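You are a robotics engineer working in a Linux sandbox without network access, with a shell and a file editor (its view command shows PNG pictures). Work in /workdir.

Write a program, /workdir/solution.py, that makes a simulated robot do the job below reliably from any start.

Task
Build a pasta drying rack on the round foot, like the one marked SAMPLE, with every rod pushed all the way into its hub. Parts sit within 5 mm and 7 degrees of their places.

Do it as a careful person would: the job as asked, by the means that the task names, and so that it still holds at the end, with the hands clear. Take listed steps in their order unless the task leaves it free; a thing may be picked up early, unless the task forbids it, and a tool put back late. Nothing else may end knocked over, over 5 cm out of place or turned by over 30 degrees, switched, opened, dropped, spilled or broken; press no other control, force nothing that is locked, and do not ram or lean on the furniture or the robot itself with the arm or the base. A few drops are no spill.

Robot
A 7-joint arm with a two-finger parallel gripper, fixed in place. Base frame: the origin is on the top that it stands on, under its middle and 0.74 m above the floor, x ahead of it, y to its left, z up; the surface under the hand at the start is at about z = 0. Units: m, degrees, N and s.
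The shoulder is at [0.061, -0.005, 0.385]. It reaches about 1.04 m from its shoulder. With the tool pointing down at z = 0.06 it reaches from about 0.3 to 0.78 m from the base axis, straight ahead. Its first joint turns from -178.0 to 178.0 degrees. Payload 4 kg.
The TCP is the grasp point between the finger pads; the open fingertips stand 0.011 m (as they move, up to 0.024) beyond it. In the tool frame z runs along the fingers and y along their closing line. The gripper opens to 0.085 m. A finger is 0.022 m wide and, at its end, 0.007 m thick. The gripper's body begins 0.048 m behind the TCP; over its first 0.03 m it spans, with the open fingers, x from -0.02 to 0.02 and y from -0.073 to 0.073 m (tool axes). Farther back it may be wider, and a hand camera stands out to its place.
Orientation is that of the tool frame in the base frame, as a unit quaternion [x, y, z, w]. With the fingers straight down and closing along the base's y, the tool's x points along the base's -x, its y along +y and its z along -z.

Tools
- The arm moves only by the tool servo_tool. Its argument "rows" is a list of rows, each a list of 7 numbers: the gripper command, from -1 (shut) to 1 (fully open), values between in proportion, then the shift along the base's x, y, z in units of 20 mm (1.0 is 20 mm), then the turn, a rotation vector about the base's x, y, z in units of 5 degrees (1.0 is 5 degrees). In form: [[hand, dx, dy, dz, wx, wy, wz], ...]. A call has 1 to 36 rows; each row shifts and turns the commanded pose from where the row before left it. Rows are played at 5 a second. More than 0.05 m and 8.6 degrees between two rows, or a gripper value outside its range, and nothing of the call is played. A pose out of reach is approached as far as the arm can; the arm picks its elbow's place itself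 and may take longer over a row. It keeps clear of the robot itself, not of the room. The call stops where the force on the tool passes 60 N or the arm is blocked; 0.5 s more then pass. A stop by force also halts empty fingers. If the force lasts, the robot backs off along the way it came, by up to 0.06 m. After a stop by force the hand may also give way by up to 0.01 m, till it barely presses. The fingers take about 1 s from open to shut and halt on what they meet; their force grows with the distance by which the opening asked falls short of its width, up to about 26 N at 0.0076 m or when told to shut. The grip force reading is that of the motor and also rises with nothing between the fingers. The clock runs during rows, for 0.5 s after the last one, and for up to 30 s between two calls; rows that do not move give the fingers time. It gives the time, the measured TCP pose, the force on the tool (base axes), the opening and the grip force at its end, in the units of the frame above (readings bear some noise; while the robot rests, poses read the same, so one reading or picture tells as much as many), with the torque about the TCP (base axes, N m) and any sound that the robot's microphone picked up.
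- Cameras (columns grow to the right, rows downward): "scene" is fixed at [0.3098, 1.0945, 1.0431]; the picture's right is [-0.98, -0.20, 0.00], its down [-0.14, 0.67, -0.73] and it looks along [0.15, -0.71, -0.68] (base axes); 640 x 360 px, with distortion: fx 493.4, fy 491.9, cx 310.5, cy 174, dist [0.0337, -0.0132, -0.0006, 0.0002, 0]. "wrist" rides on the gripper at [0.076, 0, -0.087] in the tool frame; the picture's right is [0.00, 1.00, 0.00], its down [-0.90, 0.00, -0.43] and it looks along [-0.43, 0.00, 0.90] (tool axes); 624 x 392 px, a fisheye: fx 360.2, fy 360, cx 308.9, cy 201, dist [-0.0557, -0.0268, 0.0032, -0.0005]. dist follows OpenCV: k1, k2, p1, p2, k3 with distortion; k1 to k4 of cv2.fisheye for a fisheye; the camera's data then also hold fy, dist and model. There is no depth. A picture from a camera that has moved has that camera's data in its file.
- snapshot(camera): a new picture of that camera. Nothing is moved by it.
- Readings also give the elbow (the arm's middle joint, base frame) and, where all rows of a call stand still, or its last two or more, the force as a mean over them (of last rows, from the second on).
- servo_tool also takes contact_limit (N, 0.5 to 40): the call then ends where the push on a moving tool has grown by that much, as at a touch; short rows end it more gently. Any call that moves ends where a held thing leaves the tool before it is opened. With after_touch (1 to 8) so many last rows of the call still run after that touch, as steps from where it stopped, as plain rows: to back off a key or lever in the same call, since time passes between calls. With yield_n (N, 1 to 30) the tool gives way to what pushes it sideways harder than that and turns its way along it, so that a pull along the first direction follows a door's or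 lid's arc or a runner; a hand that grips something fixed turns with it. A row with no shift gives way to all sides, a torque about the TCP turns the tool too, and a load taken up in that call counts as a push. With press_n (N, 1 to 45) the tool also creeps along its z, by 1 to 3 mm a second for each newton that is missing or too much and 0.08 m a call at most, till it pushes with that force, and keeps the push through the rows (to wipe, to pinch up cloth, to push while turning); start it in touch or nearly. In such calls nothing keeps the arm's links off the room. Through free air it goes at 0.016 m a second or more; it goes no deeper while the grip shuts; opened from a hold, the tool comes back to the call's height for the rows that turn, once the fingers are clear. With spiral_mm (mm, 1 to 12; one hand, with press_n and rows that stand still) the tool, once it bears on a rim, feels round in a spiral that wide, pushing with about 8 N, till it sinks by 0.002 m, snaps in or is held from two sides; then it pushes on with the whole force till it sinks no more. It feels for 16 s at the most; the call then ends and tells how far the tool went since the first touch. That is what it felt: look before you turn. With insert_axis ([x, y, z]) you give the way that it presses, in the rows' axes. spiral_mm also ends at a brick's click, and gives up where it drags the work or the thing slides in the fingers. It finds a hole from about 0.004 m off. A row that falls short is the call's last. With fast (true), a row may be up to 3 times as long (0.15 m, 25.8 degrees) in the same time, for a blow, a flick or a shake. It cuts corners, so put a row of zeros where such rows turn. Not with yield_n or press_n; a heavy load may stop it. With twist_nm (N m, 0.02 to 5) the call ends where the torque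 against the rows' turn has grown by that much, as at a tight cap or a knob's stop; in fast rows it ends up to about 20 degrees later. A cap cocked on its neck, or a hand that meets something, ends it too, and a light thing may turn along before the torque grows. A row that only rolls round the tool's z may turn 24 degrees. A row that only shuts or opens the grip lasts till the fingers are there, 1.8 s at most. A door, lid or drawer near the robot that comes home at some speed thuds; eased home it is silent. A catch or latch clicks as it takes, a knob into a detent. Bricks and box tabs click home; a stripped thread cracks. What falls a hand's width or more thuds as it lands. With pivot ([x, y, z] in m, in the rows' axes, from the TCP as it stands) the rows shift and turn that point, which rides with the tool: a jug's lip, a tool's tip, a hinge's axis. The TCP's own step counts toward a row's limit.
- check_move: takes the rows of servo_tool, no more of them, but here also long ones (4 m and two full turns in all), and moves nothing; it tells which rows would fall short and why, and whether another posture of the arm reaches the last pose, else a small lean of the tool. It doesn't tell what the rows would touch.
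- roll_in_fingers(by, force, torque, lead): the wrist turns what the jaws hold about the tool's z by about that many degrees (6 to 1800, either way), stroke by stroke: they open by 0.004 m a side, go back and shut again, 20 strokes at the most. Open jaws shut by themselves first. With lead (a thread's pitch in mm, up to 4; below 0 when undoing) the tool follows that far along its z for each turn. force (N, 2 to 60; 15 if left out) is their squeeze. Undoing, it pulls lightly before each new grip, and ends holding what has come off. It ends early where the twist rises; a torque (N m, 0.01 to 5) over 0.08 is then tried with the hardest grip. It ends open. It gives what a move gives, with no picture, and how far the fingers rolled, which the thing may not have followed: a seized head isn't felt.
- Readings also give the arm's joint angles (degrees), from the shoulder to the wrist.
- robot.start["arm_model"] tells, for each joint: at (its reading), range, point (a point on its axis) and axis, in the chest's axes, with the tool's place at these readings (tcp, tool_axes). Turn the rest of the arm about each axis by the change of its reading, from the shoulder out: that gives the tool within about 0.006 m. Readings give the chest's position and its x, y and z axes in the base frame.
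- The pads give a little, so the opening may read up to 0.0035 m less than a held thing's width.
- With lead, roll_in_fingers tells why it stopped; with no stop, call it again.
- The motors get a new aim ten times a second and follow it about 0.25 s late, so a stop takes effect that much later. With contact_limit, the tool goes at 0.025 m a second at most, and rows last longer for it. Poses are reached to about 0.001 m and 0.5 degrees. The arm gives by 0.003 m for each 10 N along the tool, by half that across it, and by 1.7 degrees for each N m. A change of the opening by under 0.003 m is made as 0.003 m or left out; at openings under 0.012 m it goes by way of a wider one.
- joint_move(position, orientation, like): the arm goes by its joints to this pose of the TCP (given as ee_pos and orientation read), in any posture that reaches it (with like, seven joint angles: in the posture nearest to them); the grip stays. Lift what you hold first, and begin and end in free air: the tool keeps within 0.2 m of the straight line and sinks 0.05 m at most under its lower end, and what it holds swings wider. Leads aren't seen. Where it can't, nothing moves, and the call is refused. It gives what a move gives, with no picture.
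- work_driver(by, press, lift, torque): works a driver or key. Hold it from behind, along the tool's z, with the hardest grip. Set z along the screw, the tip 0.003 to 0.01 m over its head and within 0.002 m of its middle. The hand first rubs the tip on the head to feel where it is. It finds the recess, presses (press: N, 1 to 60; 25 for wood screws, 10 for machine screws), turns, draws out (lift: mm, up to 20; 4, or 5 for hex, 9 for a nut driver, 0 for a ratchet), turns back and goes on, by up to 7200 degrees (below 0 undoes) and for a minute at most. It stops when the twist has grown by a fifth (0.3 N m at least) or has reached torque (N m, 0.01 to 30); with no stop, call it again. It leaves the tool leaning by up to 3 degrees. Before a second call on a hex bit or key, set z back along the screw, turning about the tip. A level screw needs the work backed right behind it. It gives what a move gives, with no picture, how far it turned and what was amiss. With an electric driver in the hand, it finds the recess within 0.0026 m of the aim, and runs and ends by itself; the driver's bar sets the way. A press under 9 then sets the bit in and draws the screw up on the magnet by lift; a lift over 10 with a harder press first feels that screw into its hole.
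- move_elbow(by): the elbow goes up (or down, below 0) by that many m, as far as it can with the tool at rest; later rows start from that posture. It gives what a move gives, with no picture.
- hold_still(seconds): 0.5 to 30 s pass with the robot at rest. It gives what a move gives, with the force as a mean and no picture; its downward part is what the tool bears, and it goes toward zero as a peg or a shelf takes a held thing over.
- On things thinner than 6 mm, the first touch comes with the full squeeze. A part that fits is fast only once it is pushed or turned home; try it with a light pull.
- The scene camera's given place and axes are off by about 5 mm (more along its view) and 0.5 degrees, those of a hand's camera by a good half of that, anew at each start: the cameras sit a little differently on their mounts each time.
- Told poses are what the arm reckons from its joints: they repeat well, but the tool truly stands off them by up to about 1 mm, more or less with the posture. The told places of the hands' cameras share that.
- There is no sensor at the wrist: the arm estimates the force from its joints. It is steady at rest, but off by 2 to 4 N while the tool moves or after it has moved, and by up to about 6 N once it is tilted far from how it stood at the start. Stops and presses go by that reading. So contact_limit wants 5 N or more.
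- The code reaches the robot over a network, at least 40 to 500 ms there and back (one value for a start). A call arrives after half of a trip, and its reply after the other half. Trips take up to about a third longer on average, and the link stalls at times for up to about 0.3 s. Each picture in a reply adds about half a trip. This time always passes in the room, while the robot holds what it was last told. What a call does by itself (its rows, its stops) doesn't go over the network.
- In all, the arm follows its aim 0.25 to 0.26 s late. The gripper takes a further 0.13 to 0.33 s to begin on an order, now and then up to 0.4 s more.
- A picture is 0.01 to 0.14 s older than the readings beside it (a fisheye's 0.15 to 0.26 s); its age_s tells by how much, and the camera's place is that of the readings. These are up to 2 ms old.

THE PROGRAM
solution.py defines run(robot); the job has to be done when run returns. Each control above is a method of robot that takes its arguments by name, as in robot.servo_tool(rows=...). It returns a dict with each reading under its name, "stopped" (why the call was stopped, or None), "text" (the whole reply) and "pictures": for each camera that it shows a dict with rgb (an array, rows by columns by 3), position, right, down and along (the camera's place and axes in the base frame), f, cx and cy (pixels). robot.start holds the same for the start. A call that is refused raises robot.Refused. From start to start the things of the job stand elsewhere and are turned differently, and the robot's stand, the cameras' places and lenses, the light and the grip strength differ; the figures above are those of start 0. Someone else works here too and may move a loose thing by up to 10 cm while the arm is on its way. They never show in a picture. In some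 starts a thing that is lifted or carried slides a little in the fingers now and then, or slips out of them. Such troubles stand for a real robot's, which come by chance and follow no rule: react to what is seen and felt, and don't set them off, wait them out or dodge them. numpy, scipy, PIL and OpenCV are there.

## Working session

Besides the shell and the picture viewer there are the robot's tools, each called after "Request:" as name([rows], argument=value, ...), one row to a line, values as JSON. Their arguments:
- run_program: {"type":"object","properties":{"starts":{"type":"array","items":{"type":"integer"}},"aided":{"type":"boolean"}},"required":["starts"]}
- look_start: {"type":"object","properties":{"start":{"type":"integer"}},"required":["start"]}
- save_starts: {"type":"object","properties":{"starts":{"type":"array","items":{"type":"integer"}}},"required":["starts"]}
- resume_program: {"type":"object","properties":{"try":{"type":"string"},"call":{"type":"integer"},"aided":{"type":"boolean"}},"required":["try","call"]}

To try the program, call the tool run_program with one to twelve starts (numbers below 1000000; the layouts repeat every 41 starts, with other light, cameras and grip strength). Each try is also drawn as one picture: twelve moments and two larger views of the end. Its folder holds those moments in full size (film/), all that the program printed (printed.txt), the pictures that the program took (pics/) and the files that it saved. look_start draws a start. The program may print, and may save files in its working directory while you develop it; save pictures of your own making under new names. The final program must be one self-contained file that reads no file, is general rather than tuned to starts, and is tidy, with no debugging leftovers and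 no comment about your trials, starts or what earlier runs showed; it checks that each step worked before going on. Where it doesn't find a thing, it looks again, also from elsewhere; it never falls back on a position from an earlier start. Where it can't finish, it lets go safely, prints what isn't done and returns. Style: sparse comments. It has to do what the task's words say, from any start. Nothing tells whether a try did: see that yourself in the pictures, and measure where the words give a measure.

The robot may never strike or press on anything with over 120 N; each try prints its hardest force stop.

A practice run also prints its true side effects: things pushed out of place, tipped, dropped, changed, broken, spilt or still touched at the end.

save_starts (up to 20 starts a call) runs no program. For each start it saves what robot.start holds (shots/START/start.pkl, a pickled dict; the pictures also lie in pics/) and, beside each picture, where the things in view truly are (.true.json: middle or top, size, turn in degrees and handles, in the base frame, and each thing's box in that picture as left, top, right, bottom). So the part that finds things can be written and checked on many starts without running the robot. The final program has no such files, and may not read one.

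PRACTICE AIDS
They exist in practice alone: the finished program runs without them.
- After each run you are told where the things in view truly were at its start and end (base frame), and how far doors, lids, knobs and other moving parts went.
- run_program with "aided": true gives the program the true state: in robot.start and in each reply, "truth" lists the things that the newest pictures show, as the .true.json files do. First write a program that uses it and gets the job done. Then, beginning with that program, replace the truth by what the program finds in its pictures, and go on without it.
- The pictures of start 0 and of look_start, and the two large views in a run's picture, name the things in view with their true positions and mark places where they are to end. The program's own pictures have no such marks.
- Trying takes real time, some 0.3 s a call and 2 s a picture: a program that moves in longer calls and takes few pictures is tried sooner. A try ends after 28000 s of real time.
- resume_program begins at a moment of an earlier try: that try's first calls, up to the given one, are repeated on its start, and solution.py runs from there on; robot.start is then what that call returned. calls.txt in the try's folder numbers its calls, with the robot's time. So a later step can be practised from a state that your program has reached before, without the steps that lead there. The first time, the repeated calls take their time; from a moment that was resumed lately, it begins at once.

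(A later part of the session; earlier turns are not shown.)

```bash
cd /workdir && wc -l src/*.py && cat src/p1_base.py && cat src/p3_kin.py
```

```text
  134 src/p1_base.py
   78 src/p2_cam.py
  145 src/p2b_find.py
  233 src/p2c_fit.py
  300 src/p3_kin.py
   87 src/p4_arm.py
  901 src/p5_job.py
 1878 total
"""Builds the pasta drying rack: post, three hubs with four rods each, and the knob.

A pose is (x, y, z, heading, pitch, roll). Heading is where the camera's side of the hand
faces, pitch tips the fingers that way, and roll leans the hand about the heading.
"""
import contextlib
import functools
import itertools
import time

import cv2
import numpy as np
from scipy import ndimage
from scipy.spatial.transform import Rotation as Rot

UP = np.array([0., 0., 1.])
FLIP = np.diag([1., -1., -1.])

ORDER = ('foot', 'post', 'hub', 'hub', 'hub', 'knob')
PEG_HALF, PEG_H = 0.0075, 0.014
RADIUS = {'foot': 0.082, 'post': 0.020, 'hub': 0.028, 'knob': 0.016, 'rod': 0.006}
HEIGHT = {'foot': 0.0245, 'post': 0.150, 'hub': 0.046, 'knob': 0.042}
MIDDLE = {'foot': 0.012, 'post': 0.080, 'hub': 0.023, 'knob': 0.020, 'rod': 0.}
RESTING_TILTS = {'foot': (0,), 'post': (0, 90), 'hub': (0, 90, 146, 180), 'knob': (0, 90, 180), 'rod': (90,)}
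PEG_TURN = {'foot': 0., 'post': 0., 'hub': 30.}
PROFILE = {
    'foot': [(0, 0), (0.082, 0), (0.082, 0.018), (0.076, 0.0245), (0, 0.0245)],
    'post': [(0, 0), (0.02, 0), (0.02, 0.016), (0.0138, 0.034), (0.0138, 0.129), (0.02, 0.143), (0.02, 0.15), (0, 0.15)],
    'hub': [(0, 0), (0.0278, 0), (0.0278, 0.0458), (0, 0.0458)],
    'knob': [(0, 0), (0.016, 0), (0.016, 0.028), (0.011, 0.037), (0, 0.042)],
    'rod': [(0, -0.08), (0.0048, -0.08), (0.006, -0.0782), (0.006, 0.0782), (0.0048, 0.08), (0, 0.08)]}
SHAFT_R = 0.014
ROD_HALF, NOSE, CRADLE_Z, SLOT_GAP = 0.080, 0.070, 0.018, 0.032
HOLE_Z, HOLE_END, DROOP = 0.029, 0.008, 2.6


class Trouble(Exception):
    """A step could not be done."""


class NoWay(Trouble):
    """The arm cannot get to a place."""


def unit(v):
    return v / np.linalg.norm(v, axis=-1, keepdims=True)


def dot(a, b):
    return np.sum(a * b, axis=-1)


def toward(degrees):
    a = np.radians(degrees)
    return np.stack([np.cos(a), np.sin(a), 0 * a], -1)


def bearing(v):
    return np.degrees(np.arctan2(v[..., 1], v[..., 0]))


def flat(v):
    return np.hypot(v[..., 0], v[..., 1])


def wrap(a, period=360.):
    return (a + period / 2) % period - period / 2


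def at(p, z):
    return np.array([p[0], p[1], z])


def spin(rotvec):
    return Rot.from_rotvec(rotvec, degrees=True).as_matrix()


def grid(*axes):
    return np.array(list(itertools.product(*axes)), float)


class Part:
    """A part's place: its base (a rod's middle) and its axes, with z along its length."""

    def __init__(self, kind, p, R=np.eye(3), cradled=False):
        self.kind, self.p, self.R, self.cradled = kind, p, R, cradled

    @classmethod
    def standing(cls, kind, p, yaw=0.):
        return cls(kind, p, spin(UP * yaw))

    @classmethod
    def lying(cls, kind, p, direction, tilt=90.):
        return cls(kind, p, spin(UP * (direction + 90.)) @ spin([tilt, 0, 0]))

    @classmethod
    def resting(cls, kind, spot, direction, tilt):
        """The part with its middle over the spot and its lowest point at the spot's height."""
        part = cls.lying(kind, spot, direction, tilt)
        r, z = np.array(PROFILE[kind] + ([(PEG_HALF, HEIGHT[kind] + PEG_H)] if kind in PEG_TURN else [])).T
        part.p = spot + at(-MIDDLE[kind] * part.axis, (r * flat(part.axis) - z * part.axis[2]).max())
        return part

    @property
    def yaw(self):
        return bearing(self.R[:, 0])

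    @property
    def axis(self):
        return self.R[:, 2]

    @property
    def upright(self):
        return self.kind != 'rod' and self.axis[2] > 0.993

    @property
    def middle(self):
        return self.point(MIDDLE[self.kind])

    def point(self, along):
        return self.p + along * self.axis

    def seen_from(self, p, R):
        return Part(self.kind, (self.p - p) @ R, R.T @ self.R)

    def carried_to(self, p, R):
        return Part(self.kind, p + R @ self.p, R @ self.R)

    def balls(self):
        if self.kind == 'foot':
            return np.c_[self.point(0.012) + 0.066 * toward(np.arange(0, 360, 20.)) @ self.R.T, np.full(18, 0.018)]
        along, r = {'rod': (np.linspace(-0.074, 0.074, 13), 0.008), 'post': (np.linspace(0.012, 0.148, 8), 0.023),
                    'hub': ([0.023], 0.036), 'knob': ([0.019], 0.024)}[self.kind]
        return np.array([[*self.point(z), r] for z in along])


# ---------------------------------------------------------------- reach and clearance

SHOULDER = np.array([0.06, 0., 0.385])
UPPER_ARM, FOREARM, HAND, EASY_REACH = 0.4208, 0.3143, 0.3095, 0.46
HAND_BALLS = np.array(
    [[0, 0, -z, 0.042] for z in (0.095, 0.13, 0.165, 0.2)] + [[0, 0, -0.25, 0.062], [0, 0, -0.31, 0.065]]
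    + [[-0.043, 0, -0.105, 0.025], [0.078, 0, -0.1, 0.025], [0, 0, -0.06, 0.022]]
    + [b for k in (-1, 1) for b in ([0.062, k * 0.028, -0.155, 0.027], [0, k * 0.047, -0.058, 0.025])])
MAST = [-0.052, 0.182, 0.1, -0.052, 0.182, 1.0, 0.032]
STAND = [[0.06, 0, 0.1, 0.06, 0, 0.42, 0.048]] + [[x, -0.11, 0.087, x, 0.205, 0.087, 0.02] for x in (0.109, 0.07, 0.03)]


def frames(poses):
    s = np.asarray(poses, float)
    angles = np.stack([s[..., 3], s[..., 5], -s[..., 4]], -1).reshape(-1, 3)
    return (Rot.from_euler('ZXY', angles, degrees=True).as_matrix() @ FLIP).reshape(s.shape[:-1] + (3, 3))


def angles_of(R):
    heading, roll, pitch = Rot.from_matrix(R @ FLIP).as_euler('ZXY', degrees=True)
    return np.array([heading, -pitch, roll])


def azimuth(p):
    return bearing(p[..., :3] - SHOULDER)


def poses_at(point, angles):
    poses = np.c_[np.broadcast_to(point, (len(angles), 3)), angles]
    poses[:, 3] = azimuth(poses) + wrap(poses[:, 3] - azimuth(poses))
    return poses


def moved(poses, by):
    poses = np.array(poses, float)
    poses[..., :3] += by
    return poses


def backed(poses, distance):
    return moved(poses, -distance * frames(poses)[..., 2])


def hand_balls(opening, load=()):
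    y, z = opening / 2, tip_depth(opening)
    fingers = [[0, k * (y + dy), z - dz, r] for k in (-1, 1)
               for dy, dz, r in ((0.002, 0.009, 0.011), (0.005, 0.028, 0.013), (0.014, 0.05, 0.017))]
    return np.vstack([HAND_BALLS, fingers, np.reshape(load, (-1, 4))])


def posture(poses):
    """Elbow, wrist and strain (1 is a joint's limit) with the elbow up."""
    R = frames(poses)
    x, z = R[..., 0], R[..., 2]
    wrist = poses[:, :3] - HAND * z
    v = wrist - SHOULDER
    out, span = unit(v * [1, 1, 0]), np.linalg.norm(v, axis=1)
    bent = np.arccos(np.clip((span ** 2 - UPPER_ARM ** 2 - FOREARM ** 2) / (2 * UPPER_ARM * FOREARM), -1, 1))
    lift = np.arctan2(flat(v), v[:, 2]) - np.arctan2(FOREARM * np.sin(bent), UPPER_ARM + FOREARM * np.cos(bent))
    elbow = SHOULDER + UPPER_ARM * (np.sin(lift)[:, None] * out + np.cos(lift)[:, None] * UP)
    fore = unit(wrist - elbow)
    nod = np.degrees(np.arctan2(dot(z, np.cross(np.cross(UP, out), fore)), dot(z, fore)))
    kink = np.degrees(np.arccos(np.clip(dot(z, fore), -1, 1)))
    turn = poses[:, 3] - azimuth(poses)
    twist = turn + wrap(np.degrees(np.arctan2(dot(np.cross(x, fore), z), dot(x, fore))) - turn)
    # The wrist may pass through its straight position only within the plane of the arm.
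    nod = np.where((np.abs(dot(z, np.cross(UP, out))) < 0.05) & (nod > -30), np.maximum(nod, 9), nod)
    strain = np.max([(span - 0.66) / 0.068, (0.31 - span) / 0.052, (28 - nod) / 20, (kink - 95) / 18, (np.abs(twist) - 130) / 60,
                     (0.17 - flat(v)) / 0.06, (8 - np.degrees(lift)) / 20, 0 * span], 0)
    return elbow, wrist, strain


def segment_gaps(points, bars):
    a, d = bars[:, :3], bars[:, 3:6] - bars[:, :3]
    length = dot(d, d) + 1e-12
    along = points @ d.T - dot(a, d)
    t = np.clip(along / length, 0, 1)
    square = dot(points, points)[..., None] - 2 * points @ a.T + dot(a, a) - 2 * t * along + t * t * length
    return np.sqrt(np.maximum(square, 0)) - bars[:, 6]


class Room:
    """Obstacles: bars (end, end, radius) and upright drums (x, y, radius, bottom, top)."""

    def __init__(self, bars=(), drums=()):
        self.bars = np.array([MAST] + list(bars) + STAND, float)
        self.drums = np.array([[0, 0, 9., -1., 0.]] + list(drums), float)

    def gaps(self, balls, bars=slice(None)):
        p, d = balls[..., :3], self.drums
        side = flat(p[..., None, :2] - d[:, :2]) - d[:, 2]
        over = np.maximum(d[:, 3] - p[..., 2:], p[..., 2:] - d[:, 4])
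        drums = np.hypot(np.maximum(side, 0), np.maximum(over, 0)) + np.minimum(np.maximum(side, over), 0)
        return np.minimum(drums.min(-1), segment_gaps(p, self.bars[bars]).min(-1)) - balls[..., 3]

    def check(self, poses, balls):
        """Clearance and strain of each pose."""
        elbow, wrist, strain = posture(poses)
        hand = poses[:, None, :3] + balls[:, :3] @ frames(poses).transpose(0, 2, 1)
        hand = np.dstack([hand, np.broadcast_to(balls[:, 3], hand.shape[:2])])
        t = np.array([0, 0.25, 0.5, 0.75])[:, None]
        arm = np.hstack([elbow[:, None] + t * (end - elbow)[:, None] for end in (wrist, SHOULDER)])
        arm = np.dstack([arm, np.full(arm.shape[:2], 0.052)])
        return np.minimum(self.gaps(hand).min(1), self.gaps(arm, slice(-len(STAND))).min(1)), strain

    def cost(self, poses, balls):
        gap, strain = self.check(poses, balls)
        cost = 2 * strain ** 2 + 3 * np.clip(1 - gap / 0.035, 0, 1) ** 2
        return np.where((gap > 0.006) & (strain < 1), cost, np.inf)

    def route(self, start, goal, balls):
        """Legs of poses from start to goal that stay in reach and clear of everything."""
        turn, _, _, twist, _, _ = polar(start[None])[0]
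        aloft = cartesian(grid(turn + np.array([25, -25]), [0.42], [0.45], [twist / 2], [0], [0]))
        ways = [[start, goal]] + [[start, stop, goal] for stop in aloft[np.isfinite(self.cost(aloft, balls))]]
        for margin, way in [(0.04, ways[0]), *itertools.product((0.025, 0.01), ways)]:
            with contextlib.suppress(NoWay):
                return [leg for a, b in zip(way, way[1:]) for leg in self.legs(a, b, balls, margin)]
        raise NoWay('found no free way for the arm')

    def legs(self, start, goal, balls, margin):
        """The shortest of many random ways with two corners that keeps the margin."""
        ends = np.array([start, goal])
        end_gap, end_strain = self.check(ends, balls)
        a, b = polar(ends)
        rng, n = np.random.default_rng(0), 1500
        vias = np.tile([a, a, b, b], (n, 1, 1))
        wild = rng.choice([0, 0.5, 1, 2], (n, 2, 1))
        vias[:, 1:3, :2] += wild * rng.normal(size=(n, 2, 2)) * [8, 0.05]
        vias[:, 1:3, 2] += rng.random((n, 2)) ** 0.7 * np.maximum(0.52 - vias[:, 1:3, 2], 0)
        vias[::2, 1:3, 2] = rng.uniform(max(a[2], b[2]), max(a[2], b[2], 0.52), (n // 2, 1))
        vias[:, 1:3, 3:] += (wild > 0.7) * rng.random((n, 2, 1)) * ([b - a, a - b] * np.ones(6))[:, 3:]
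        vias[:, 1:3, 5] *= rng.choice([0, 1], (n, 2))
        vias[0] = a, a, b, b
        order = np.argsort(steps(vias[:, :-1], vias[:, 1:]).sum(1), kind='stable')
        for way in vias[order[:500 if margin > 0.03 else n]]:
            legs = [cartesian(np.linspace(u, v, int(2 * k) + 2))
                    for u, v, k in zip(way, way[1:], steps(way[:-1], way[1:])) if k > 0]
            path = np.vstack([ends[:1]] + legs)
            away = np.linalg.norm(path[:, None, :3] - ends[:, :3], axis=2)
            need = np.minimum(margin, (end_gap + 0.1 * away).min(1)) - 0.004
            limit = np.maximum(0.97, (end_strain + 0.05 - 2 * away).max(1))
            if np.all(posture(path)[2] < limit) and np.all(self.check(path, balls)[0] > need):
                return [leg[1:] for leg in legs]
        raise NoWay


def polar(poses):
    az = azimuth(poses)
    return np.c_[az, flat(poses[:, :3] - SHOULDER), poses[:, 2], poses[:, 3] - az, poses[:, 4:]]


def cartesian(s):
    p = SHOULDER + toward(s[:, 0]) * s[:, 1:2]
    return np.c_[p[:, :2], s[:, 2], s[:, 3] + s[:, 0], s[:, 4:]]


def steps(u, v):
    """Rows needed between polar poses."""
    d = v - u
    arc = np.radians(d[..., 0]) * np.maximum(u[..., 1], v[..., 1])
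    shift = np.sqrt(arc ** 2 + d[..., 1] ** 2 + d[..., 2] ** 2)
    turn = np.sqrt((np.abs(d[..., 3]) + np.abs(d[..., 0]) / 2) ** 2 + d[..., 4] ** 2 + d[..., 5] ** 2)
    return np.hypot(shift / 0.04, np.maximum(turn, np.abs(d[..., 0] + d[..., 3])) / 7.5)


def obstacles(parts):
    """Bars and drums that stand for the parts."""
    bars, drums = [], []
    for part in parts:
        x, y, z = part.p
        if part.kind == 'rod':
            bars.append([*part.point(-0.076), *part.point(0.076), RADIUS['rod']])
        elif part.kind == 'cradle':
            top = part.p + grid([-0.095, 0.095], [0], [-0.05, 0.05]) @ part.R.T
            bars += [[*top[i], *top[i + 2], 0.008] for i in (0, 1)]
            bars += [[*at(top[i], 0.005), *at(top[j], 0.005), 0.007] for i, j in ((0, 1), (1, 3), (3, 2), (2, 0))]
        elif part.kind == 'sample':
            drums += [[x, y, 0.085, 0, 0.05], [x, y, 0.03, 0, 0.36], [x, y, 0.175, 0.18, 0.315]]
        elif part.axis[2] < 0.9:
            bars.append([*part.point(0.01), *part.point(HEIGHT[part.kind]), RADIUS[part.kind] + 0.004])
        else:
            drums.append([x, y, RADIUS[part.kind], z, z + HEIGHT[part.kind]])
            if part.kind in PEG_TURN:
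                drums.append([x, y, 0.011, z, z + HEIGHT[part.kind] + PEG_H])
    return bars, drums


# ---------------------------------------------------------------- grasps

PITCHES, ROLLS = np.arange(-45, 46, 7.5), np.arange(-40, 41, 10)
ROCKING = ((0.0004, 0.0017), (0.0002, 0.0025), (-0.0012, 0.0025), (0.0018, 0.0025))
BODY_WIDTH = {'post': 0.0276, 'hub': 0.055, 'knob': 0.0315, 'rod': 0.012}
HOVER, SIGHT, AWKWARD = 0.07, (-0.022, 0.058), 30.


def by_peg(part):
    return part.upright and part.kind in PEG_TURN


def grip_width(part):
    return 0.016 if by_peg(part) else BODY_WIDTH[part.kind]


def gape(width):
    """The opening with which the fingers go around something that wide."""
    return width + min(0.02, 1.2 * width)


def grasp_angles(part):
    if by_peg(part):
        return grid(part.yaw + PEG_TURN[part.kind] + np.arange(4) * 90, PITCHES, [0])
    if part.upright:
        return grid(azimuth(part.p) + np.arange(0, 360, 30), np.r_[PITCHES, 52.5, 60], [0])
    headings = bearing(part.axis) + np.array([0, 180])
    if part.kind == 'rod':
        return grid(headings, PITCHES[1:-1], [-20, -10, 0, 10, 20]) if part.cradled else grid(headings, PITCHES, [-5, 0, 5])
    angles = grid(headings, np.arange(-60, 61, 7.5), [0])
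    slant = np.abs(frames(poses_at(part.p, angles))[..., 2] @ part.axis)
    return angles[slant < (0.8 if part.kind == 'post' else 1)]


def grasps(part, angles):
    """Poses that take a standing part by its peg, if it has one, and else by its body."""
    pitch, roll = np.radians(angles[:, 1:2]), np.radians(angles[:, 2:])
    steep = np.cos(pitch) * np.cos(roll)
    corner = 0.011 * np.abs(np.sin(pitch)) * np.cos(roll) + 0.02 * np.abs(np.sin(roll))
    point, inset = part.middle, 0.011 + 0 * pitch
    if by_peg(part):
        point = part.point(HEIGHT[part.kind]) + (0.0015 + corner + 0.011 * steep) * UP
    elif part.kind == 'rod':
        point = part.point(0.02 * np.sign(toward(angles[:, 0]) @ part.axis)[:, None])
        inset = np.minimum(((0.0125 if part.cradled else 0.0048) - corner) / steep, 0.0104)
    elif not part.upright:
        inset = np.minimum((RADIUS[part.kind] - 0.003 - corner) / steep, 0.008)
    return backed(poses_at(point, angles), tip_depth(grip_width(part)) - inset)


def in_hand(part, pose, p, R):
    """A part in the tool's frame, once the fingers have shut on it and squared it."""
    if part.upright:
        held = Part.standing(part.kind, part.p, pose[3] - PEG_TURN.get(part.kind, 0))
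    else:
        sense = np.sign(toward(pose[3]) @ part.axis)
        tilt = np.degrees(np.arccos(part.axis[2] * (sense if part.kind == 'rod' else 1)))
        held = Part.lying(part.kind, part.p, pose[3] + 180 * (sense < 0 and part.kind != 'rod'), tilt)
        held.p = part.middle - MIDDLE[part.kind] * held.axis
    held = held.seen_from(p, R)
    held.p[1] = 0
    return held


def placings(held, point, angles):
    """Poses that put the held part's origin at the point."""
    poses = poses_at(point, angles)
    return moved(poses, -frames(poses) @ held.p)


def level_pitch(held):
    """The pitch at which a held rod is level, or any other held part upright."""
    x, _, z = held.axis
    return np.degrees(np.arctan2(z, x) if held.kind == 'rod' else np.arctan2(x, -z))


def resting_pitch(held):
    """The pitch for setting a held part down, and its tilt then: upright if the hand can, else lying."""
    pitch = level_pitch(held)
    if held.kind == 'rod':
        return pitch, 90
    return (pitch, 0) if abs(pitch) < 66 else (pitch - 90 * np.sign(pitch), 90)


def set_poses(held, spot, headings):
    pitch, tilt = resting_pitch(held)
    height = Part.resting(held.kind, spot, 0, tilt).middle[2]
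    return placings(Part(held.kind, held.middle), at(spot, height), grid(headings, [pitch], [0]))


def lean_cost(poses):
    return (poses[:, 4] ** 2 + poses[:, 5] ** 2) / 900


def seat_on(below, kind):
    return Part.standing(kind, below.p + HEIGHT[below.kind] * UP, below.yaw + PEG_TURN[below.kind])


def spoke(hub, hole):
    """The place of a rod that is all the way in a hole; its axis points at the hub."""
    direction = hub.yaw + 90 * hole
    return Part.lying('rod', hub.p + HOLE_Z * UP + (HOLE_END + ROD_HALF) * toward(direction), direction + 180)


def entry_costs(rod, leans, room):
    """The cost of putting a rod into its place with each pitch and roll."""
    poses = grasps(rod, np.c_[np.full(len(leans), bearing(rod.axis)), leans])
    way = [poses, moved(poses, -0.034 * rod.axis), moved(poses, -SIGHT[0] * rod.axis + SIGHT[1] * UP), backed(poses, HOVER)]
    cost = room.cost(np.vstack(way), hand_balls(gape(BODY_WIDTH['rod']))).reshape(len(way), -1)
    return cost.max(0) + leans[:, 1] ** 2 / 1500
```

```bash
cd /workdir && cat src/p4_arm.py
```

```text
# ---------------------------------------------------------------- the arm

class Arm:
    """Moves the hand and keeps track of the pose that it was last told."""

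    def __init__(self, robot):
        self.robot = robot
        self.read(robot.start)
        self.opening = 0. if self.reading['finger_force'] > 8 else min(self.width, 0.085)
        self.pose = np.r_[self.p, azimuth(self.p) + self.reading['joint angles'][6], 0, 0]
        self.settle()

    def read(self, reading):
        self.reading = reading
        self.p = np.array(reading['ee_pos'], float)
        self.R = Rot.from_quat(reading['orientation']).as_matrix()
        self.width = reading['grip_width']

    def settle(self):
        self.pose = np.r_[self.p, self.pose[3:] + wrap(angles_of(self.R) - self.pose[3:])]
        self.aim_p, self.aim_R = self.p.copy(), self.R.copy()

    def play(self, poses, rest=0, **options):
        """Plays one row for each pose; tells whether the hand got to the last."""
        poses = np.vstack([poses] + [poses[-1]] * rest)
        poses[:, 3] = self.pose[3] + wrap(np.diff(poses[:, 3], prepend=self.pose[3])).cumsum()
        p = np.vstack([self.aim_p, poses[:, :3]])
        R = np.concatenate([[self.aim_R], frames(poses)])
        turns = Rot.from_matrix(R[1:] @ R[:-1].transpose(0, 2, 1)).as_rotvec(degrees=True)
        hand = np.full(len(poses), np.clip(self.opening / 0.0425 - 1, -1, 1))
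        rows = np.c_[hand, np.diff(p, axis=0) / 0.02, turns / 5].round(6)
        for i in range(0, len(rows), 36):
            self.read(self.robot.servo_tool(rows=rows[i:i + 36].tolist(), **options))
            k = min(i + 36, len(rows))
            self.pose, self.aim_p, self.aim_R = poses[k - 1], p[k], R[k]
            miss = Rot.from_matrix(self.R @ R[k].T).as_rotvec(degrees=True)
            if self.reading['stopped'] or np.linalg.norm(self.p - p[k]) > 0.012 or np.linalg.norm(miss) > 3:
                # An arm that only gives under a load keeps its aim.
                if self.reading['stopped'] or np.linalg.norm(self.reading['force']) < 12:
                    self.settle()
                return False
        if rest and not options:
            self.aim_p = self.aim_p + 0.3 * (self.p - self.aim_p)
            self.aim_R = spin(0.3 * miss) @ self.aim_R
        return True

    def line(self, goal, step=0.02, rest=0, **options):
        goal = np.array(goal, float)
        goal[3] = self.pose[3] + wrap(goal[3] - self.pose[3])
        d = goal - self.pose
        n = int(max(np.linalg.norm(d[:3]) / step, np.abs(d[3:]).sum() / 6)) + 1
        return self.play(np.linspace(self.pose, goal, n + 1)[1:], rest, **options)

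    def follow(self, legs):
        """Plays a route in stages, between which the elbow is kept from swinging out."""
        poses = np.vstack([np.vstack([leg[::-2][::-1], leg[-1]]) for leg in legs] or [self.pose])
        stages = np.array_split(poses, len(poses) // 16 + 1)
        for stage in stages:
            arrived = self.play(stage, rest=int(stage is stages[-1]))
            self.raise_elbow()
            if not arrived:
                return False
        return True

    def grip(self, opening):
        self.opening = opening
        hand = float(np.clip(opening / 0.0425 - 1, -1, 1))
        self.read(self.robot.servo_tool(rows=[[hand, 0, 0, 0, 0, 0, 0]]))
        return self.width

    def raise_elbow(self):
        sag = posture(self.pose[None])[0][0, 2] - self.reading['elbow'][2]
        if sag > 0.012 and not self.reading['stopped']:
            self.read(self.robot.move_elbow(by=float(min(sag, 0.1))))

    def wound_up(self):
        return abs(self.reading['joint angles'][2]) > 75

    def unwind(self):
        """Brings the shoulder's joints back to their usual posture, with the hand where it is."""
        q = self.reading['joint angles']
        like = [float(azimuth(self.p)), abs(q[1]), 0., q[3], 0., q[5], q[6]]
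        with contextlib.suppress(self.robot.Refused):
            self.read(self.robot.joint_move(position=self.reading['ee_pos'], orientation=self.reading['orientation'], like=like))
            self.settle()
```

```bash
cd /workdir && sed -n 1,470p src/p5_job.py
```

```text
# ---------------------------------------------------------------- the job

class Job:
    def __init__(self, robot):
        self.robot, self.arm = robot, Arm(robot)
        self.mount = np.zeros(6)
        self.maps, self.middle = [], azimuth(self.arm.p)
        self.fixed, self.loose, self.lost, self.stack, self.spokes = [], [], [], [], {}
        self.slots, self.pushed, self.unseen = [], [], set()
        self.held, self.span, self.slid = None, 0., False
        self.setbacks, self.bumps, self.rng = 0, 0, np.random.default_rng(0)
        eye, axes = lens_frame(robot.start['pictures']['wrist'])
        self.lens = (eye - self.arm.p) @ self.arm.R, axes @ self.arm.R

    # ------------------------------------------------------------ moving and looking

    def parts(self):
        return self.fixed + self.loose + self.stack + list(self.spokes.values())

    def room(self, without=(), extra=()):
        extra = list(extra) + [self.home(key) for key in self.unseen]
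        bars, drums = obstacles(part for part in self.parts() + extra if part not in without)
        behind_the_robot = [[*(SHOULDER - 2.17 * toward(self.middle + turn))[:2], 2., 0., 2.] for turn in (-25, 25)]
        return Room(bars, drums + behind_the_robot)

    def hand(self):
        return hand_balls(self.arm.width, self.held.balls()) if self.held else hand_balls(self.arm.opening)

    def carried(self):
        return self.held.carried_to(self.arm.p, self.arm.R)

    def variety(self, count):
        """Small random costs that make a repeated attempt choose differently."""
        return 0.7 * self.setbacks * self.rng.random(count)

    def check_hold(self):
        if self.held and self.arm.width < self.span - 0.004:
            self.lost.append(self.carried())
            self.held = None
            raise Trouble(f'the {self.lost[-1].kind} slipped out of the fingers')

    def go(self, pose):
        for _ in range(3):
            if self.arm.wound_up() and not self.held:
                aloft = cartesian(np.array([[azimuth(self.arm.p), 0.4, 0.55, 0, 0, 0]]))[0]
                self.arm.follow(self.room().route(self.arm.pose, aloft, self.hand()))
                if self.arm.p[2] > 0.5:
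                    self.arm.unwind()
            arrived = self.arm.follow(self.room().route(self.arm.pose, pose, self.hand()))
            self.check_hold()
            if arrived:
                return
            if self.arm.reading['stopped']:
                self.bumps += 1
                raise Trouble('the arm ran into something')
        raise Trouble('the arm did not get where it should')

    def go_to_best(self, poses, cost, excuse):
        """Goes to the cheapest of the poses to which a way is found; returns its index."""
        for i in np.argsort(cost)[:4]:
            if np.isfinite(cost[i]):
                with contextlib.suppress(NoWay):
                    self.go(poses[i])
                    return i
        raise NoWay(excuse)

    def line(self, pose, step=0.02, rest=0, **options):
        arrived = self.arm.line(pose, step, rest, **options)
        self.check_hold()
        return arrived

    def trace(self, poses):
        self.arm.play(np.array(poses), rest=2)
        self.check_hold()

    def look(self):
        # A picture is older than its readings, so the hand has to be at rest beforehand.
        time.sleep(0.5)
        reply = self.robot.snapshot(camera='wrist')
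        picture, self.arm.width = reply['pictures']['wrist'], reply.get('grip_width', self.arm.width)
        self.check_hold()
        eye, axes = lens_frame(picture)
        R = Rot.from_matrix(axes.T @ self.lens[1]).as_matrix()
        return View(picture, eye - R @ self.lens[0], R, self.arm.width, self.mount)

    def look_at(self, point, distance, turns=(0, -45, 45)):
        """A view of the point from that far behind it, with the hand turned by about one of the turns."""
        self.arm.opening = 0.085
        angles = grid(azimuth(point) + np.array(turns), range(-30, 51, 10), range(-30, 31, 10))
        poses = backed(poses_at(point, angles), distance)
        cost = self.room().cost(poses, self.hand()) + 2 * lean_cost(poses) + np.abs(wrap(angles[:, 0] - angles[0, 0])) / 90
        try:
            self.go_to_best(poses, cost + self.variety(len(cost)) / 2, 'found no place to look from')
        except NoWay:
            if distance > 0.45:
                raise
            return self.look_at(point, distance + 0.06, turns)
        return self.look()

    def look_twice(self, point, distance):
        return [self.look_at(point, distance, turns) for turns in ((50, 80, 25), (-50, -80, -25))]

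    def overlook(self, direction, pitch):
        self.arm.opening = 0.085
        self.go(cartesian(np.array([[min(direction, 88), 0.35 + 0.005 * pitch, 0.47, 0, pitch, 0]]))[0])
        return self.look()

    def without_known(self, views):
        """The views with all known things left out, but for the foot, on which a part may lie."""
        bars, drums = obstacles(part for part in self.parts() if part.kind != 'foot')
        for view in views:
            view.hide(bars + [[x, y, low, x, y, high, r] for x, y, r, low, high in drums if r < 0.1])
        return views

    # ------------------------------------------------------------ finding the parts

    def of_kind(self, kind):
        return [part for part in self.loose if part.kind == kind]

    def taken(self, but=None):
        spots = [(part.p, RADIUS[part.kind]) for part in self.loose + self.stack[:1] if part is not but and part.upright]
        for part in self.fixed:
            if part.kind == 'sample':
                spots.append((part.p, 0.1))
            else:
                spots += [(part.p + part.R @ [x, 0, z], 0.04) for x, z in grid([-0.06, 0, 0.06], [-0.04, 0.04])]
        return spots

    def survey(self):
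        self.arm.opening = 0.085
        self.arm.line(moved(self.arm.pose, (0.46 - self.arm.p[2]) * UP), 0.04)
        start = azimuth(np.array(self.robot.start['ee_pos'])) + 7 * self.setbacks
        self.maps = [self.overlook(start + turn, 23) for turn in (0, 32, -32)]
        cradles = find_cradles(self.maps)
        self.middle = azimuth(sum(score ** 4 * unit(spot - SHOULDER) for score, spot, _ in cradles) + SHOULDER)
        for more in (((-85, 10), (-55, 20), (-25, 40), (25, 40), (55, 20)),
                     ((70, 30), (35, 15), (0, 35), (-35, 15), (-70, 30), (-75, 0), (-105, 15))):
            self.maps += [self.overlook(self.middle + turn, pitch) for turn, pitch in more]
            cradles, (score, spot) = find_cradles(self.maps), find_sample(self.maps)
            if score > 0.22 * 0.96 ** self.setbacks and min(found[0] for found in cradles) > 0.55 * 0.85 ** self.setbacks:
                break
        else:
            raise Trouble('the sample and the two cradles of rods were not all found')
        self.middle = np.mean([azimuth(found[1]) for found in cradles])
        self.fixed = [Part('sample', spot)] + [Part.lying('cradle', spot, angle) for _, spot, angle in cradles]
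        self.loose = [Part('rod', cradle.p + slot * SLOT_GAP * cradle.R[:, 0], cradle.R, cradled=True)
                      for cradle in self.fixed[1:] for slot in np.arange(-2.5, 3)]
        for kind in dict.fromkeys(sorted(ORDER, key=RADIUS.get, reverse=True)):
            found = find_standing(kind, self.maps, ORDER.count(kind), self.taken())
            self.loose += [Part(kind, spot) for score, spot in found if score > 0.3]

    def refresh(self, part, views, radius=0.13):
        """Updates a standing part from the views; tells whether it was found."""
        quality, found = fit_standing(part.kind, views, part.p)
        if quality < 0.7:
            for score, spot in find_standing(part.kind, views, 2, self.taken(part), (part.p, radius)):
                if score > 0.2:
                    quality, found = max((quality, found), fit_standing(part.kind, views, spot), key=lambda f: f[0])
        if quality > 0.55:
            part.p, part.R = found.p, found.R
        return quality > 0.55

    def refresh_lying(self, part, view):
        starts = [(0, 0, 0)] + [(x, 0, z) for x, z in grid([0, -0.005, 0.005], [0, -0.007, 0.007])[1:]]
        axes = Part.lying(part.kind, part.p, bearing(part.axis)).R
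        quality, found = measure(part, [view], [0.005, 0, 0.005], [0, 3, 0], axes, part.middle, starts)
        if quality > 0.55:
            part.p, part.R = found.p, found.R
        return quality > 0.55

    def inspect(self, part):
        """Looks at a standing part from near, then from farther off and from other sides."""
        for distance, turns in ((0.12, (0, -45, 45)), (0.24, (60, -60, 0)), (0.3, (-60, 0, 60))):
            if self.refresh(part, [self.look_at(part.point(HEIGHT[part.kind]), distance, turns)], distance + 0.02):
                return True
        return False

    def identify(self, kind, spot):
        """Looks for a part near the spot, however it lies, and adds it to the loose ones."""
        spot = at(spot, 0)
        for needed, distance in ((0.42, 0.24), (0.58, 0.16)):
            quality, part = fit_fallen(kind, self.without_known(self.look_twice(spot + 0.02 * UP, distance)), spot)
            if quality < needed:
                return None
            spot = at(part.middle, 0)
        if part.upright:
            part = Part(kind, at(part.p, part.p[2] * (part.p[2] > 0.006)))
        self.loose.append(part)
        return part

    def seek(self, kind, near=None):
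        """Finds one more part of the kind: near where it was last, else anywhere on the table."""
        def places():
            if near is not None:
                yield near
            self.maps = [self.overlook(self.middle + turn + 4 * self.setbacks, pitch)
                         for turn, pitch in ((-60, 20), (-40, 40), (-25, 10), (0, 40), (10, 10), (30, 40), (50, 15))]
            if kind != 'rod':
                yield from [spot for score, spot in find_standing(kind, self.maps, 1, self.taken()) if score > 0.4]
            yield from [spot for spot in stray_wood(kind, self.without_known(self.maps))
                        if (spot - SHOULDER) @ toward(self.middle) > 0.03][:4]
            yield from [part.p for part in self.stack[:1] + self.fixed[1:]]

        for spot in places():
            part = self.identify(kind, spot)
            if part:
                return part
        raise Trouble(f'a {kind} was not found')

    def confirm(self, part):
        if self.inspect(part):
            return part
        self.loose.remove(part)
        return self.seek(part.kind, part.p)

    def take_stock(self):
        """Surveys the table, measures the camera's mounting on the foot, then makes sure of each standing part."""
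        self.survey()
        foot = self.confirm(self.of_kind('foot')[0]) if self.of_kind('foot') else self.seek('foot')
        views = [self.look_at(foot.point(0.03), distance, (turn, turn / 2)) for turn, distance in
                 ((90, 0.21), (90, 0.09), (0, 0.09), (-90, 0.09), (-90, 0.21), (0, 0.21))]
        quality, self.mount = fit_mount(views, foot)
        if quality < 0.6:
            self.mount = np.zeros(6)
            raise Trouble('the pictures of the foot do not agree')
        self.refresh(foot, views)
        for view in self.maps:
            view.remount(self.mount)
        for part in sorted(self.loose, key=lambda part: azimuth(part.p)):
            if part.upright and part is not foot:
                self.confirm(part)
        for kind in ORDER:
            while len(self.of_kind(kind)) < ORDER.count(kind):
                self.seek(kind)

    # ------------------------------------------------------------ picking up and setting down

    def pick_costs(self, part, angles, extra=()):
        poses, balls = grasps(part, angles), hand_balls(gape(grip_width(part)))
        room = self.room([part], extra)
        return np.maximum(room.cost(backed(poses, 0.035), balls), room.cost(backed(poses, HOVER + 0.02), balls)) \
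            + self.room([part] + self.loose + self.fixed[1:], extra).cost(moved(poses, 0.03 * UP), balls) / 4 \
            + 2 * posture(poses)[2] ** 8 + lean_cost(poses)

    def feel(self, view):
        """Measures how the part sits in the fingers; tells whether it could."""
        part, pads = self.held.carried_to(view.p, view.R), view.p + 0.014 * view.R[:, 2]
        starts = [(0, 0, 0), (0, 0, 0.005), (0.005, 0, 0), (-0.005, 0, 0), (0.01, 0, 0.002), (-0.01, 0, 0.002),
                  (0, 0, 0.002, 0, 6), (0, 0, 0.002, 0, -6), (0, 0, 0.002, 0, 14), (0, 0, 0.002, 0, -14)]
        quality, found = measure(part, [view], [0.006, 0.0005, 0.005], [0.3, 6, 0.5], view.R, pads, starts)
        end = ROD_HALF * (part.kind == 'rod')
        mm, degrees = {'post': (4, 2.6), 'rod': (3 + self.setbacks,) * 2}.get(part.kind, (2, 2.6))
        if np.linalg.norm(found.point(end) - part.point(end)) < mm / 1000 and found.axis @ part.axis > np.cos(np.radians(degrees)):
            found = measure(part, [view], [0.003, 0.0005, 0], [0.3, 0.3 if end else 1, 0.5], view.R, pads)[1]
        else:
            self.slid = True
        if end:
            found = Part('rod', found.point(end_shift(found, [view], found.axis)), found.R)
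        if quality > 0.55:
            self.held = found.seen_from(view.p, view.R)
        return quality > 0.55

    def pick(self, part, costs):
        """Shuts the fingers on a part with the grasp that suits costs(angles)."""
        arm, width = self.arm, grip_width(part)
        for _ in range(5):
            angles = grasp_angles(part)
            cost = self.pick_costs(part, angles) + costs(angles) + self.variety(len(angles))
            poses, arm.opening = grasps(part, angles), min(gape(width) + 0.02, 0.085)
            aimed = poses[self.go_to_best(backed(poses, HOVER), cost, f'the {part.kind} is out of reach')]
            view = self.look()
            if not (self.refresh(part, [view]) or self.inspect(part) if part.upright else self.refresh_lying(part, view)):
                self.loose.remove(part)
                self.lost.append(part)
                raise Trouble(f'a {part.kind} is not where it was')
            poses = grasps(part, grasp_angles(part))
            pose = poses[np.abs(wrap(poses[:, 3:] - aimed[3:])).sum(1).argmin()]
            if flat(pose - aimed) < 0.012 and abs(wrap(pose[3] - aimed[3])) < 12 and flat(arm.p - view.p) < 0.002:
                break
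        else:
            raise Trouble(f'the {part.kind} does not stay in one place')
        arm.opening = gape(width)
        self.line(backed(pose, 0.028), 0.015, rest=2)
        self.line(pose, 0.004, rest=1, contact_limit=8)
        if np.linalg.norm(arm.p - pose[:3]) > 0.003:
            raise Trouble(f'the fingers met something at the {part.kind}')
        self.loose.remove(part)
        if abs(arm.grip(0) - width) > 0.0025:
            self.lost.append(part)
            raise Trouble(f'the fingers missed the {part.kind}')
        self.held, self.span, self.slid = in_hand(part, arm.pose, arm.p, arm.R), width, False
        if part.cradled:
            self.slots.append(part)

    def lift(self):
        self.line(moved(self.arm.pose, 0.015 * UP), 0.006)
        way = unit(UP - 0.7 * self.arm.R[:, 2])
        self.line(moved(self.arm.pose, 0.06 * way), 0.02, rest=1)
        self.feel(self.look())

    def let_go(self):
        """Opens the fingers and draws them back; returns the part where it was left."""
        arm = self.arm
        part, self.held = self.carried(), None
        arm.grip(self.span + 0.014)
        self.line(backed(arm.pose, 0.03), 0.01)
        arm.opening = min(gape(self.span) + 0.02, 0.085)
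        self.line(backed(arm.pose, HOVER - 0.03), rest=2)
        return part

    def place_costs(self, part, angles, point, headings, room):
        """For each grasp, the least cost of putting the part down at the point."""
        known, costs = {}, []
        for pose in grasps(part, angles):
            held = in_hand(part, pose, pose[:3], frames(pose))
            pitch, tilt = resting_pitch(held)
            key = round(pitch), tilt
            if key not in known:
                known[key] = self.seat_costs(set_poses(held, point, headings), room, grip_width(part)).min() + tilt / 8
            costs.append(known[key])
        return np.array(costs)

    @staticmethod
    def seat_costs(poses, room, width):
        way = moved(poses, 0.03 * UP), moved(poses, 0.06 * UP), backed(poses, HOVER)
        return np.max([room.cost(p, hand_balls(gape(width))) for p in way], 0) + 2 * posture(poses)[2] ** 8

    def free_spots(self, part, margin):
        """Places on the table, nearest first, where the part would have room."""
        spots = table_spots(0.015)
        reach, size = flat(spots - SHOULDER), ROD_HALF if part.kind == 'rod' else RADIUS[part.kind]
        spots = spots[(reach > 0.27) & (reach < 0.66) & (np.abs(azimuth(spots) - self.middle) < 65) & (azimuth(spots) < 80)]
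        room = Room(*obstacles(other for other in self.fixed + self.loose + self.stack if other is not part))
        room.drums = room.drums[1:]
        spots = spots[room.gaps(np.c_[spots + 0.02 * UP, np.full(len(spots), size)]) > margin]
        ring = spots[:, None] + (size + 0.02) * toward(np.arange(0, 360, 30.))
        on_table = (share_of(self.maps, 'table', ring) > 0.3) | (flat(ring - part.p) < size + 0.05)
        spots = spots[on_table.mean(1) > 0.8]
        return spots[np.argsort(flat(spots - part.p))]

    def parking(self, part):
        """An open place on the table, in easy reach and away from the rack and the sample."""
        racks = np.array([other.p for other in self.fixed[:1] + self.stack + self.of_kind('foot') if other is not part])
        for margin, apart in ((0.08, 0.32), (0.05, 0.29), (0.03, 0.26), (0.02, 0.22), (0.01, 0)):
            spots = self.free_spots(part, margin)
            spots = spots[flat(spots[:, None] - racks).min(1) > apart]
            if len(spots):
                cost = flat(spots - part.p) + 3 * np.abs(flat(spots - SHOULDER) - EASY_REACH) + self.variety(len(spots)) / 5
                return spots[cost.argmin()]
        raise Trouble(f'found no room for the {part.kind} on the table')

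    def lower(self, ways):
        """Puts the held part down at the best of the poses ways(held); returns its index and the part."""
        poses = ways(self.held)
        cost = self.seat_costs(poses, self.room(), self.span) + np.abs(poses[:, 3] - self.arm.pose[3]) / 400
        if self.held.kind != 'rod':
            # A part that stays lying is easiest to stand up with its top away from the robot.
            cost -= 2 * dot(frames(poses) @ self.held.axis, toward(azimuth(poses)))
        i = self.go_to_best(moved(poses, 0.06 * UP), cost + flat(poses - self.arm.pose), f'found no way to set the {self.held.kind} down')
        self.feel(self.look())
        pose = ways(self.held)[i]
        self.line(moved(pose, 0.012 * UP), 0.015)
        self.line(moved(pose, -0.001 * UP), 0.002, rest=1, contact_limit=8)
        return i, self.let_go()

    def set_down(self, spot):
        _, part = self.lower(lambda held: set_poses(held, spot, azimuth(spot) + np.arange(0, 360, 15)))
        if not part.upright:
            self.loose.append(Part.resting(part.kind, spot, bearing(part.axis), 90))
            return self.loose[-1]
        part = Part.standing(part.kind, spot, part.yaw)
        self.loose.append(part)
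        return part if self.refresh(part, [self.look()], 0.02) else self.confirm(part)

    def slot_poses(self, held):
        """Six poses for each empty slot of the cradles that lay the held rod into it."""
        return np.vstack([placings(held, slot.p + 0.001 * UP, grid(bearing(slot.axis) + [0, 180], [level_pitch(held)], [-10, 0, 10]))
                          for slot in self.slots])

    def put_away(self):
        """Lays a held rod back into a cradle, where it can be gripped well, and anything else on the table."""
        if self.held.kind == 'rod' and self.slots:
            with contextlib.suppress(NoWay):
                self.loose.append(self.slots.pop(self.lower(self.slot_poses)[0] // 6))
                return self.loose[-1]
        return self.set_down(self.parking(self.carried()))

    def shift(self, part, spot):
        """Takes a part to a spot on the table, and stands it up there if it can."""
        headings = azimuth(spot) + np.arange(0, 360, 30)
        self.pick(part, lambda angles: self.place_costs(part, angles, spot, headings, self.room([part])))
        self.lift()
        return self.set_down(spot)

    # ------------------------------------------------------------ making room

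    @staticmethod
    def rack_plan(foot):
        """The parts of the finished rack: the stack from the post up, and the rods from the bottom up."""
        stack, rods = [foot], []
        for kind in ORDER[1:]:
            stack.append(seat_on(stack[-1], kind))
            if kind == 'hub':
                rods += [spoke(stack[-1], hole) for hole in range(4)]
        return stack[1:], rods

    def site_cost(self, foot):
        """How hard the rack is to build on the foot: the worst of its holes."""
        stack, rods = self.rack_plan(foot)
        room = self.room(self.loose + self.stack)
        if room.gaps(np.vstack([Part('rod', rod.point(-0.04), rod.R).balls() for rod in rods])).min() < 0.01:
            return np.inf
        angles = grid([-15, 0, 15], [-30, -15, 0, 15, 30])
        stretch = 50 * max(abs(flat(foot.p - SHOULDER) - EASY_REACH) - 0.06, 0)
        return stretch + max((entry_costs(rod, angles, room) + (angles[:, 0] / 15) ** 2).min() for rod in rods)

    def better_site(self, foot):
        here = self.site_cost(foot)
        spots = self.free_spots(foot, 0.02)[:240] if here > 2.5 else []
        costs = [self.site_cost(Part('foot', spot, foot.R)) + 5 * flat(spot - foot.p) for spot in spots]
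        return spots[np.argmin(costs)] if min(costs, default=np.inf) < here - 0.5 else None

    def place_foot(self):
        """Squares the foot's peg with the fingers, and moves the foot if the rack cannot be built where it stands."""
        foot = (self.of_kind('foot') or [self.seek('foot')])[0]
        for last in (False, False, True):
            self.pick(foot, lambda angles: 0)
            quality, foot = measure(self.let_go(), [self.look()], [0.003, 0.003, 0], [0, 0, 0])
            foot = Part.standing('foot', at(foot.p, 0), foot.yaw)
            self.loose.append(foot)
            if quality < 0.55:
                raise Trouble('the foot is not where it was')
            spot = None if last else self.better_site(foot)
            if spot is None:
                break
            foot = self.shift(foot, spot)
        self.stack = [self.loose.pop()]

    def clear_site(self):
        """Moves hubs and the knob away if the rack's rods will be in the way of taking them."""
        foot = self.stack[0]
        stack, rods = self.rack_plan(foot)
        hubs = sorted(self.of_kind('hub'), key=lambda hub: flat(hub.p - foot.p))
        for part, level in zip(hubs[1:] + self.of_kind('knob'), (1, 2, 3)):
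            built = stack[:1 + level] + rods[:4 * level]

            def cost_at(spot):
                there = Part(part.kind, spot, part.R)
                angles = grasp_angles(there)
                self.loose[self.loose.index(part)] = there
                cost = self.pick_costs(there, angles, built) + self.seat_choice(there, angles, stack[1 + level], built)
                self.loose[self.loose.index(there)] = part
                return cost.min()

            if flat(part.p - foot.p) < 0.18 or cost_at(part.p) > 4:
                spots = self.free_spots(part, 0.04)
                spots = spots[flat(spots - foot.p) > 0.27][:60:2]
                if len(spots):
                    self.shift(part, min(spots, key=lambda spot: cost_at(spot) + 5 * flat(spot - part.p)))

    # ------------------------------------------------------------ stacking

    def seat_choice(self, part, angles, seat, extra=()):
        headings = seat.yaw + PEG_TURN.get(part.kind, 0) + np.arange(4) * 90
        slanted = np.abs(angles[:, 1]) > (23 if part.kind == 'knob' else 31)
        return self.place_costs(part, angles, seat.p, headings, self.room([part], extra)) + AWKWARD * slanted

    def refresh_top(self, views):
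```

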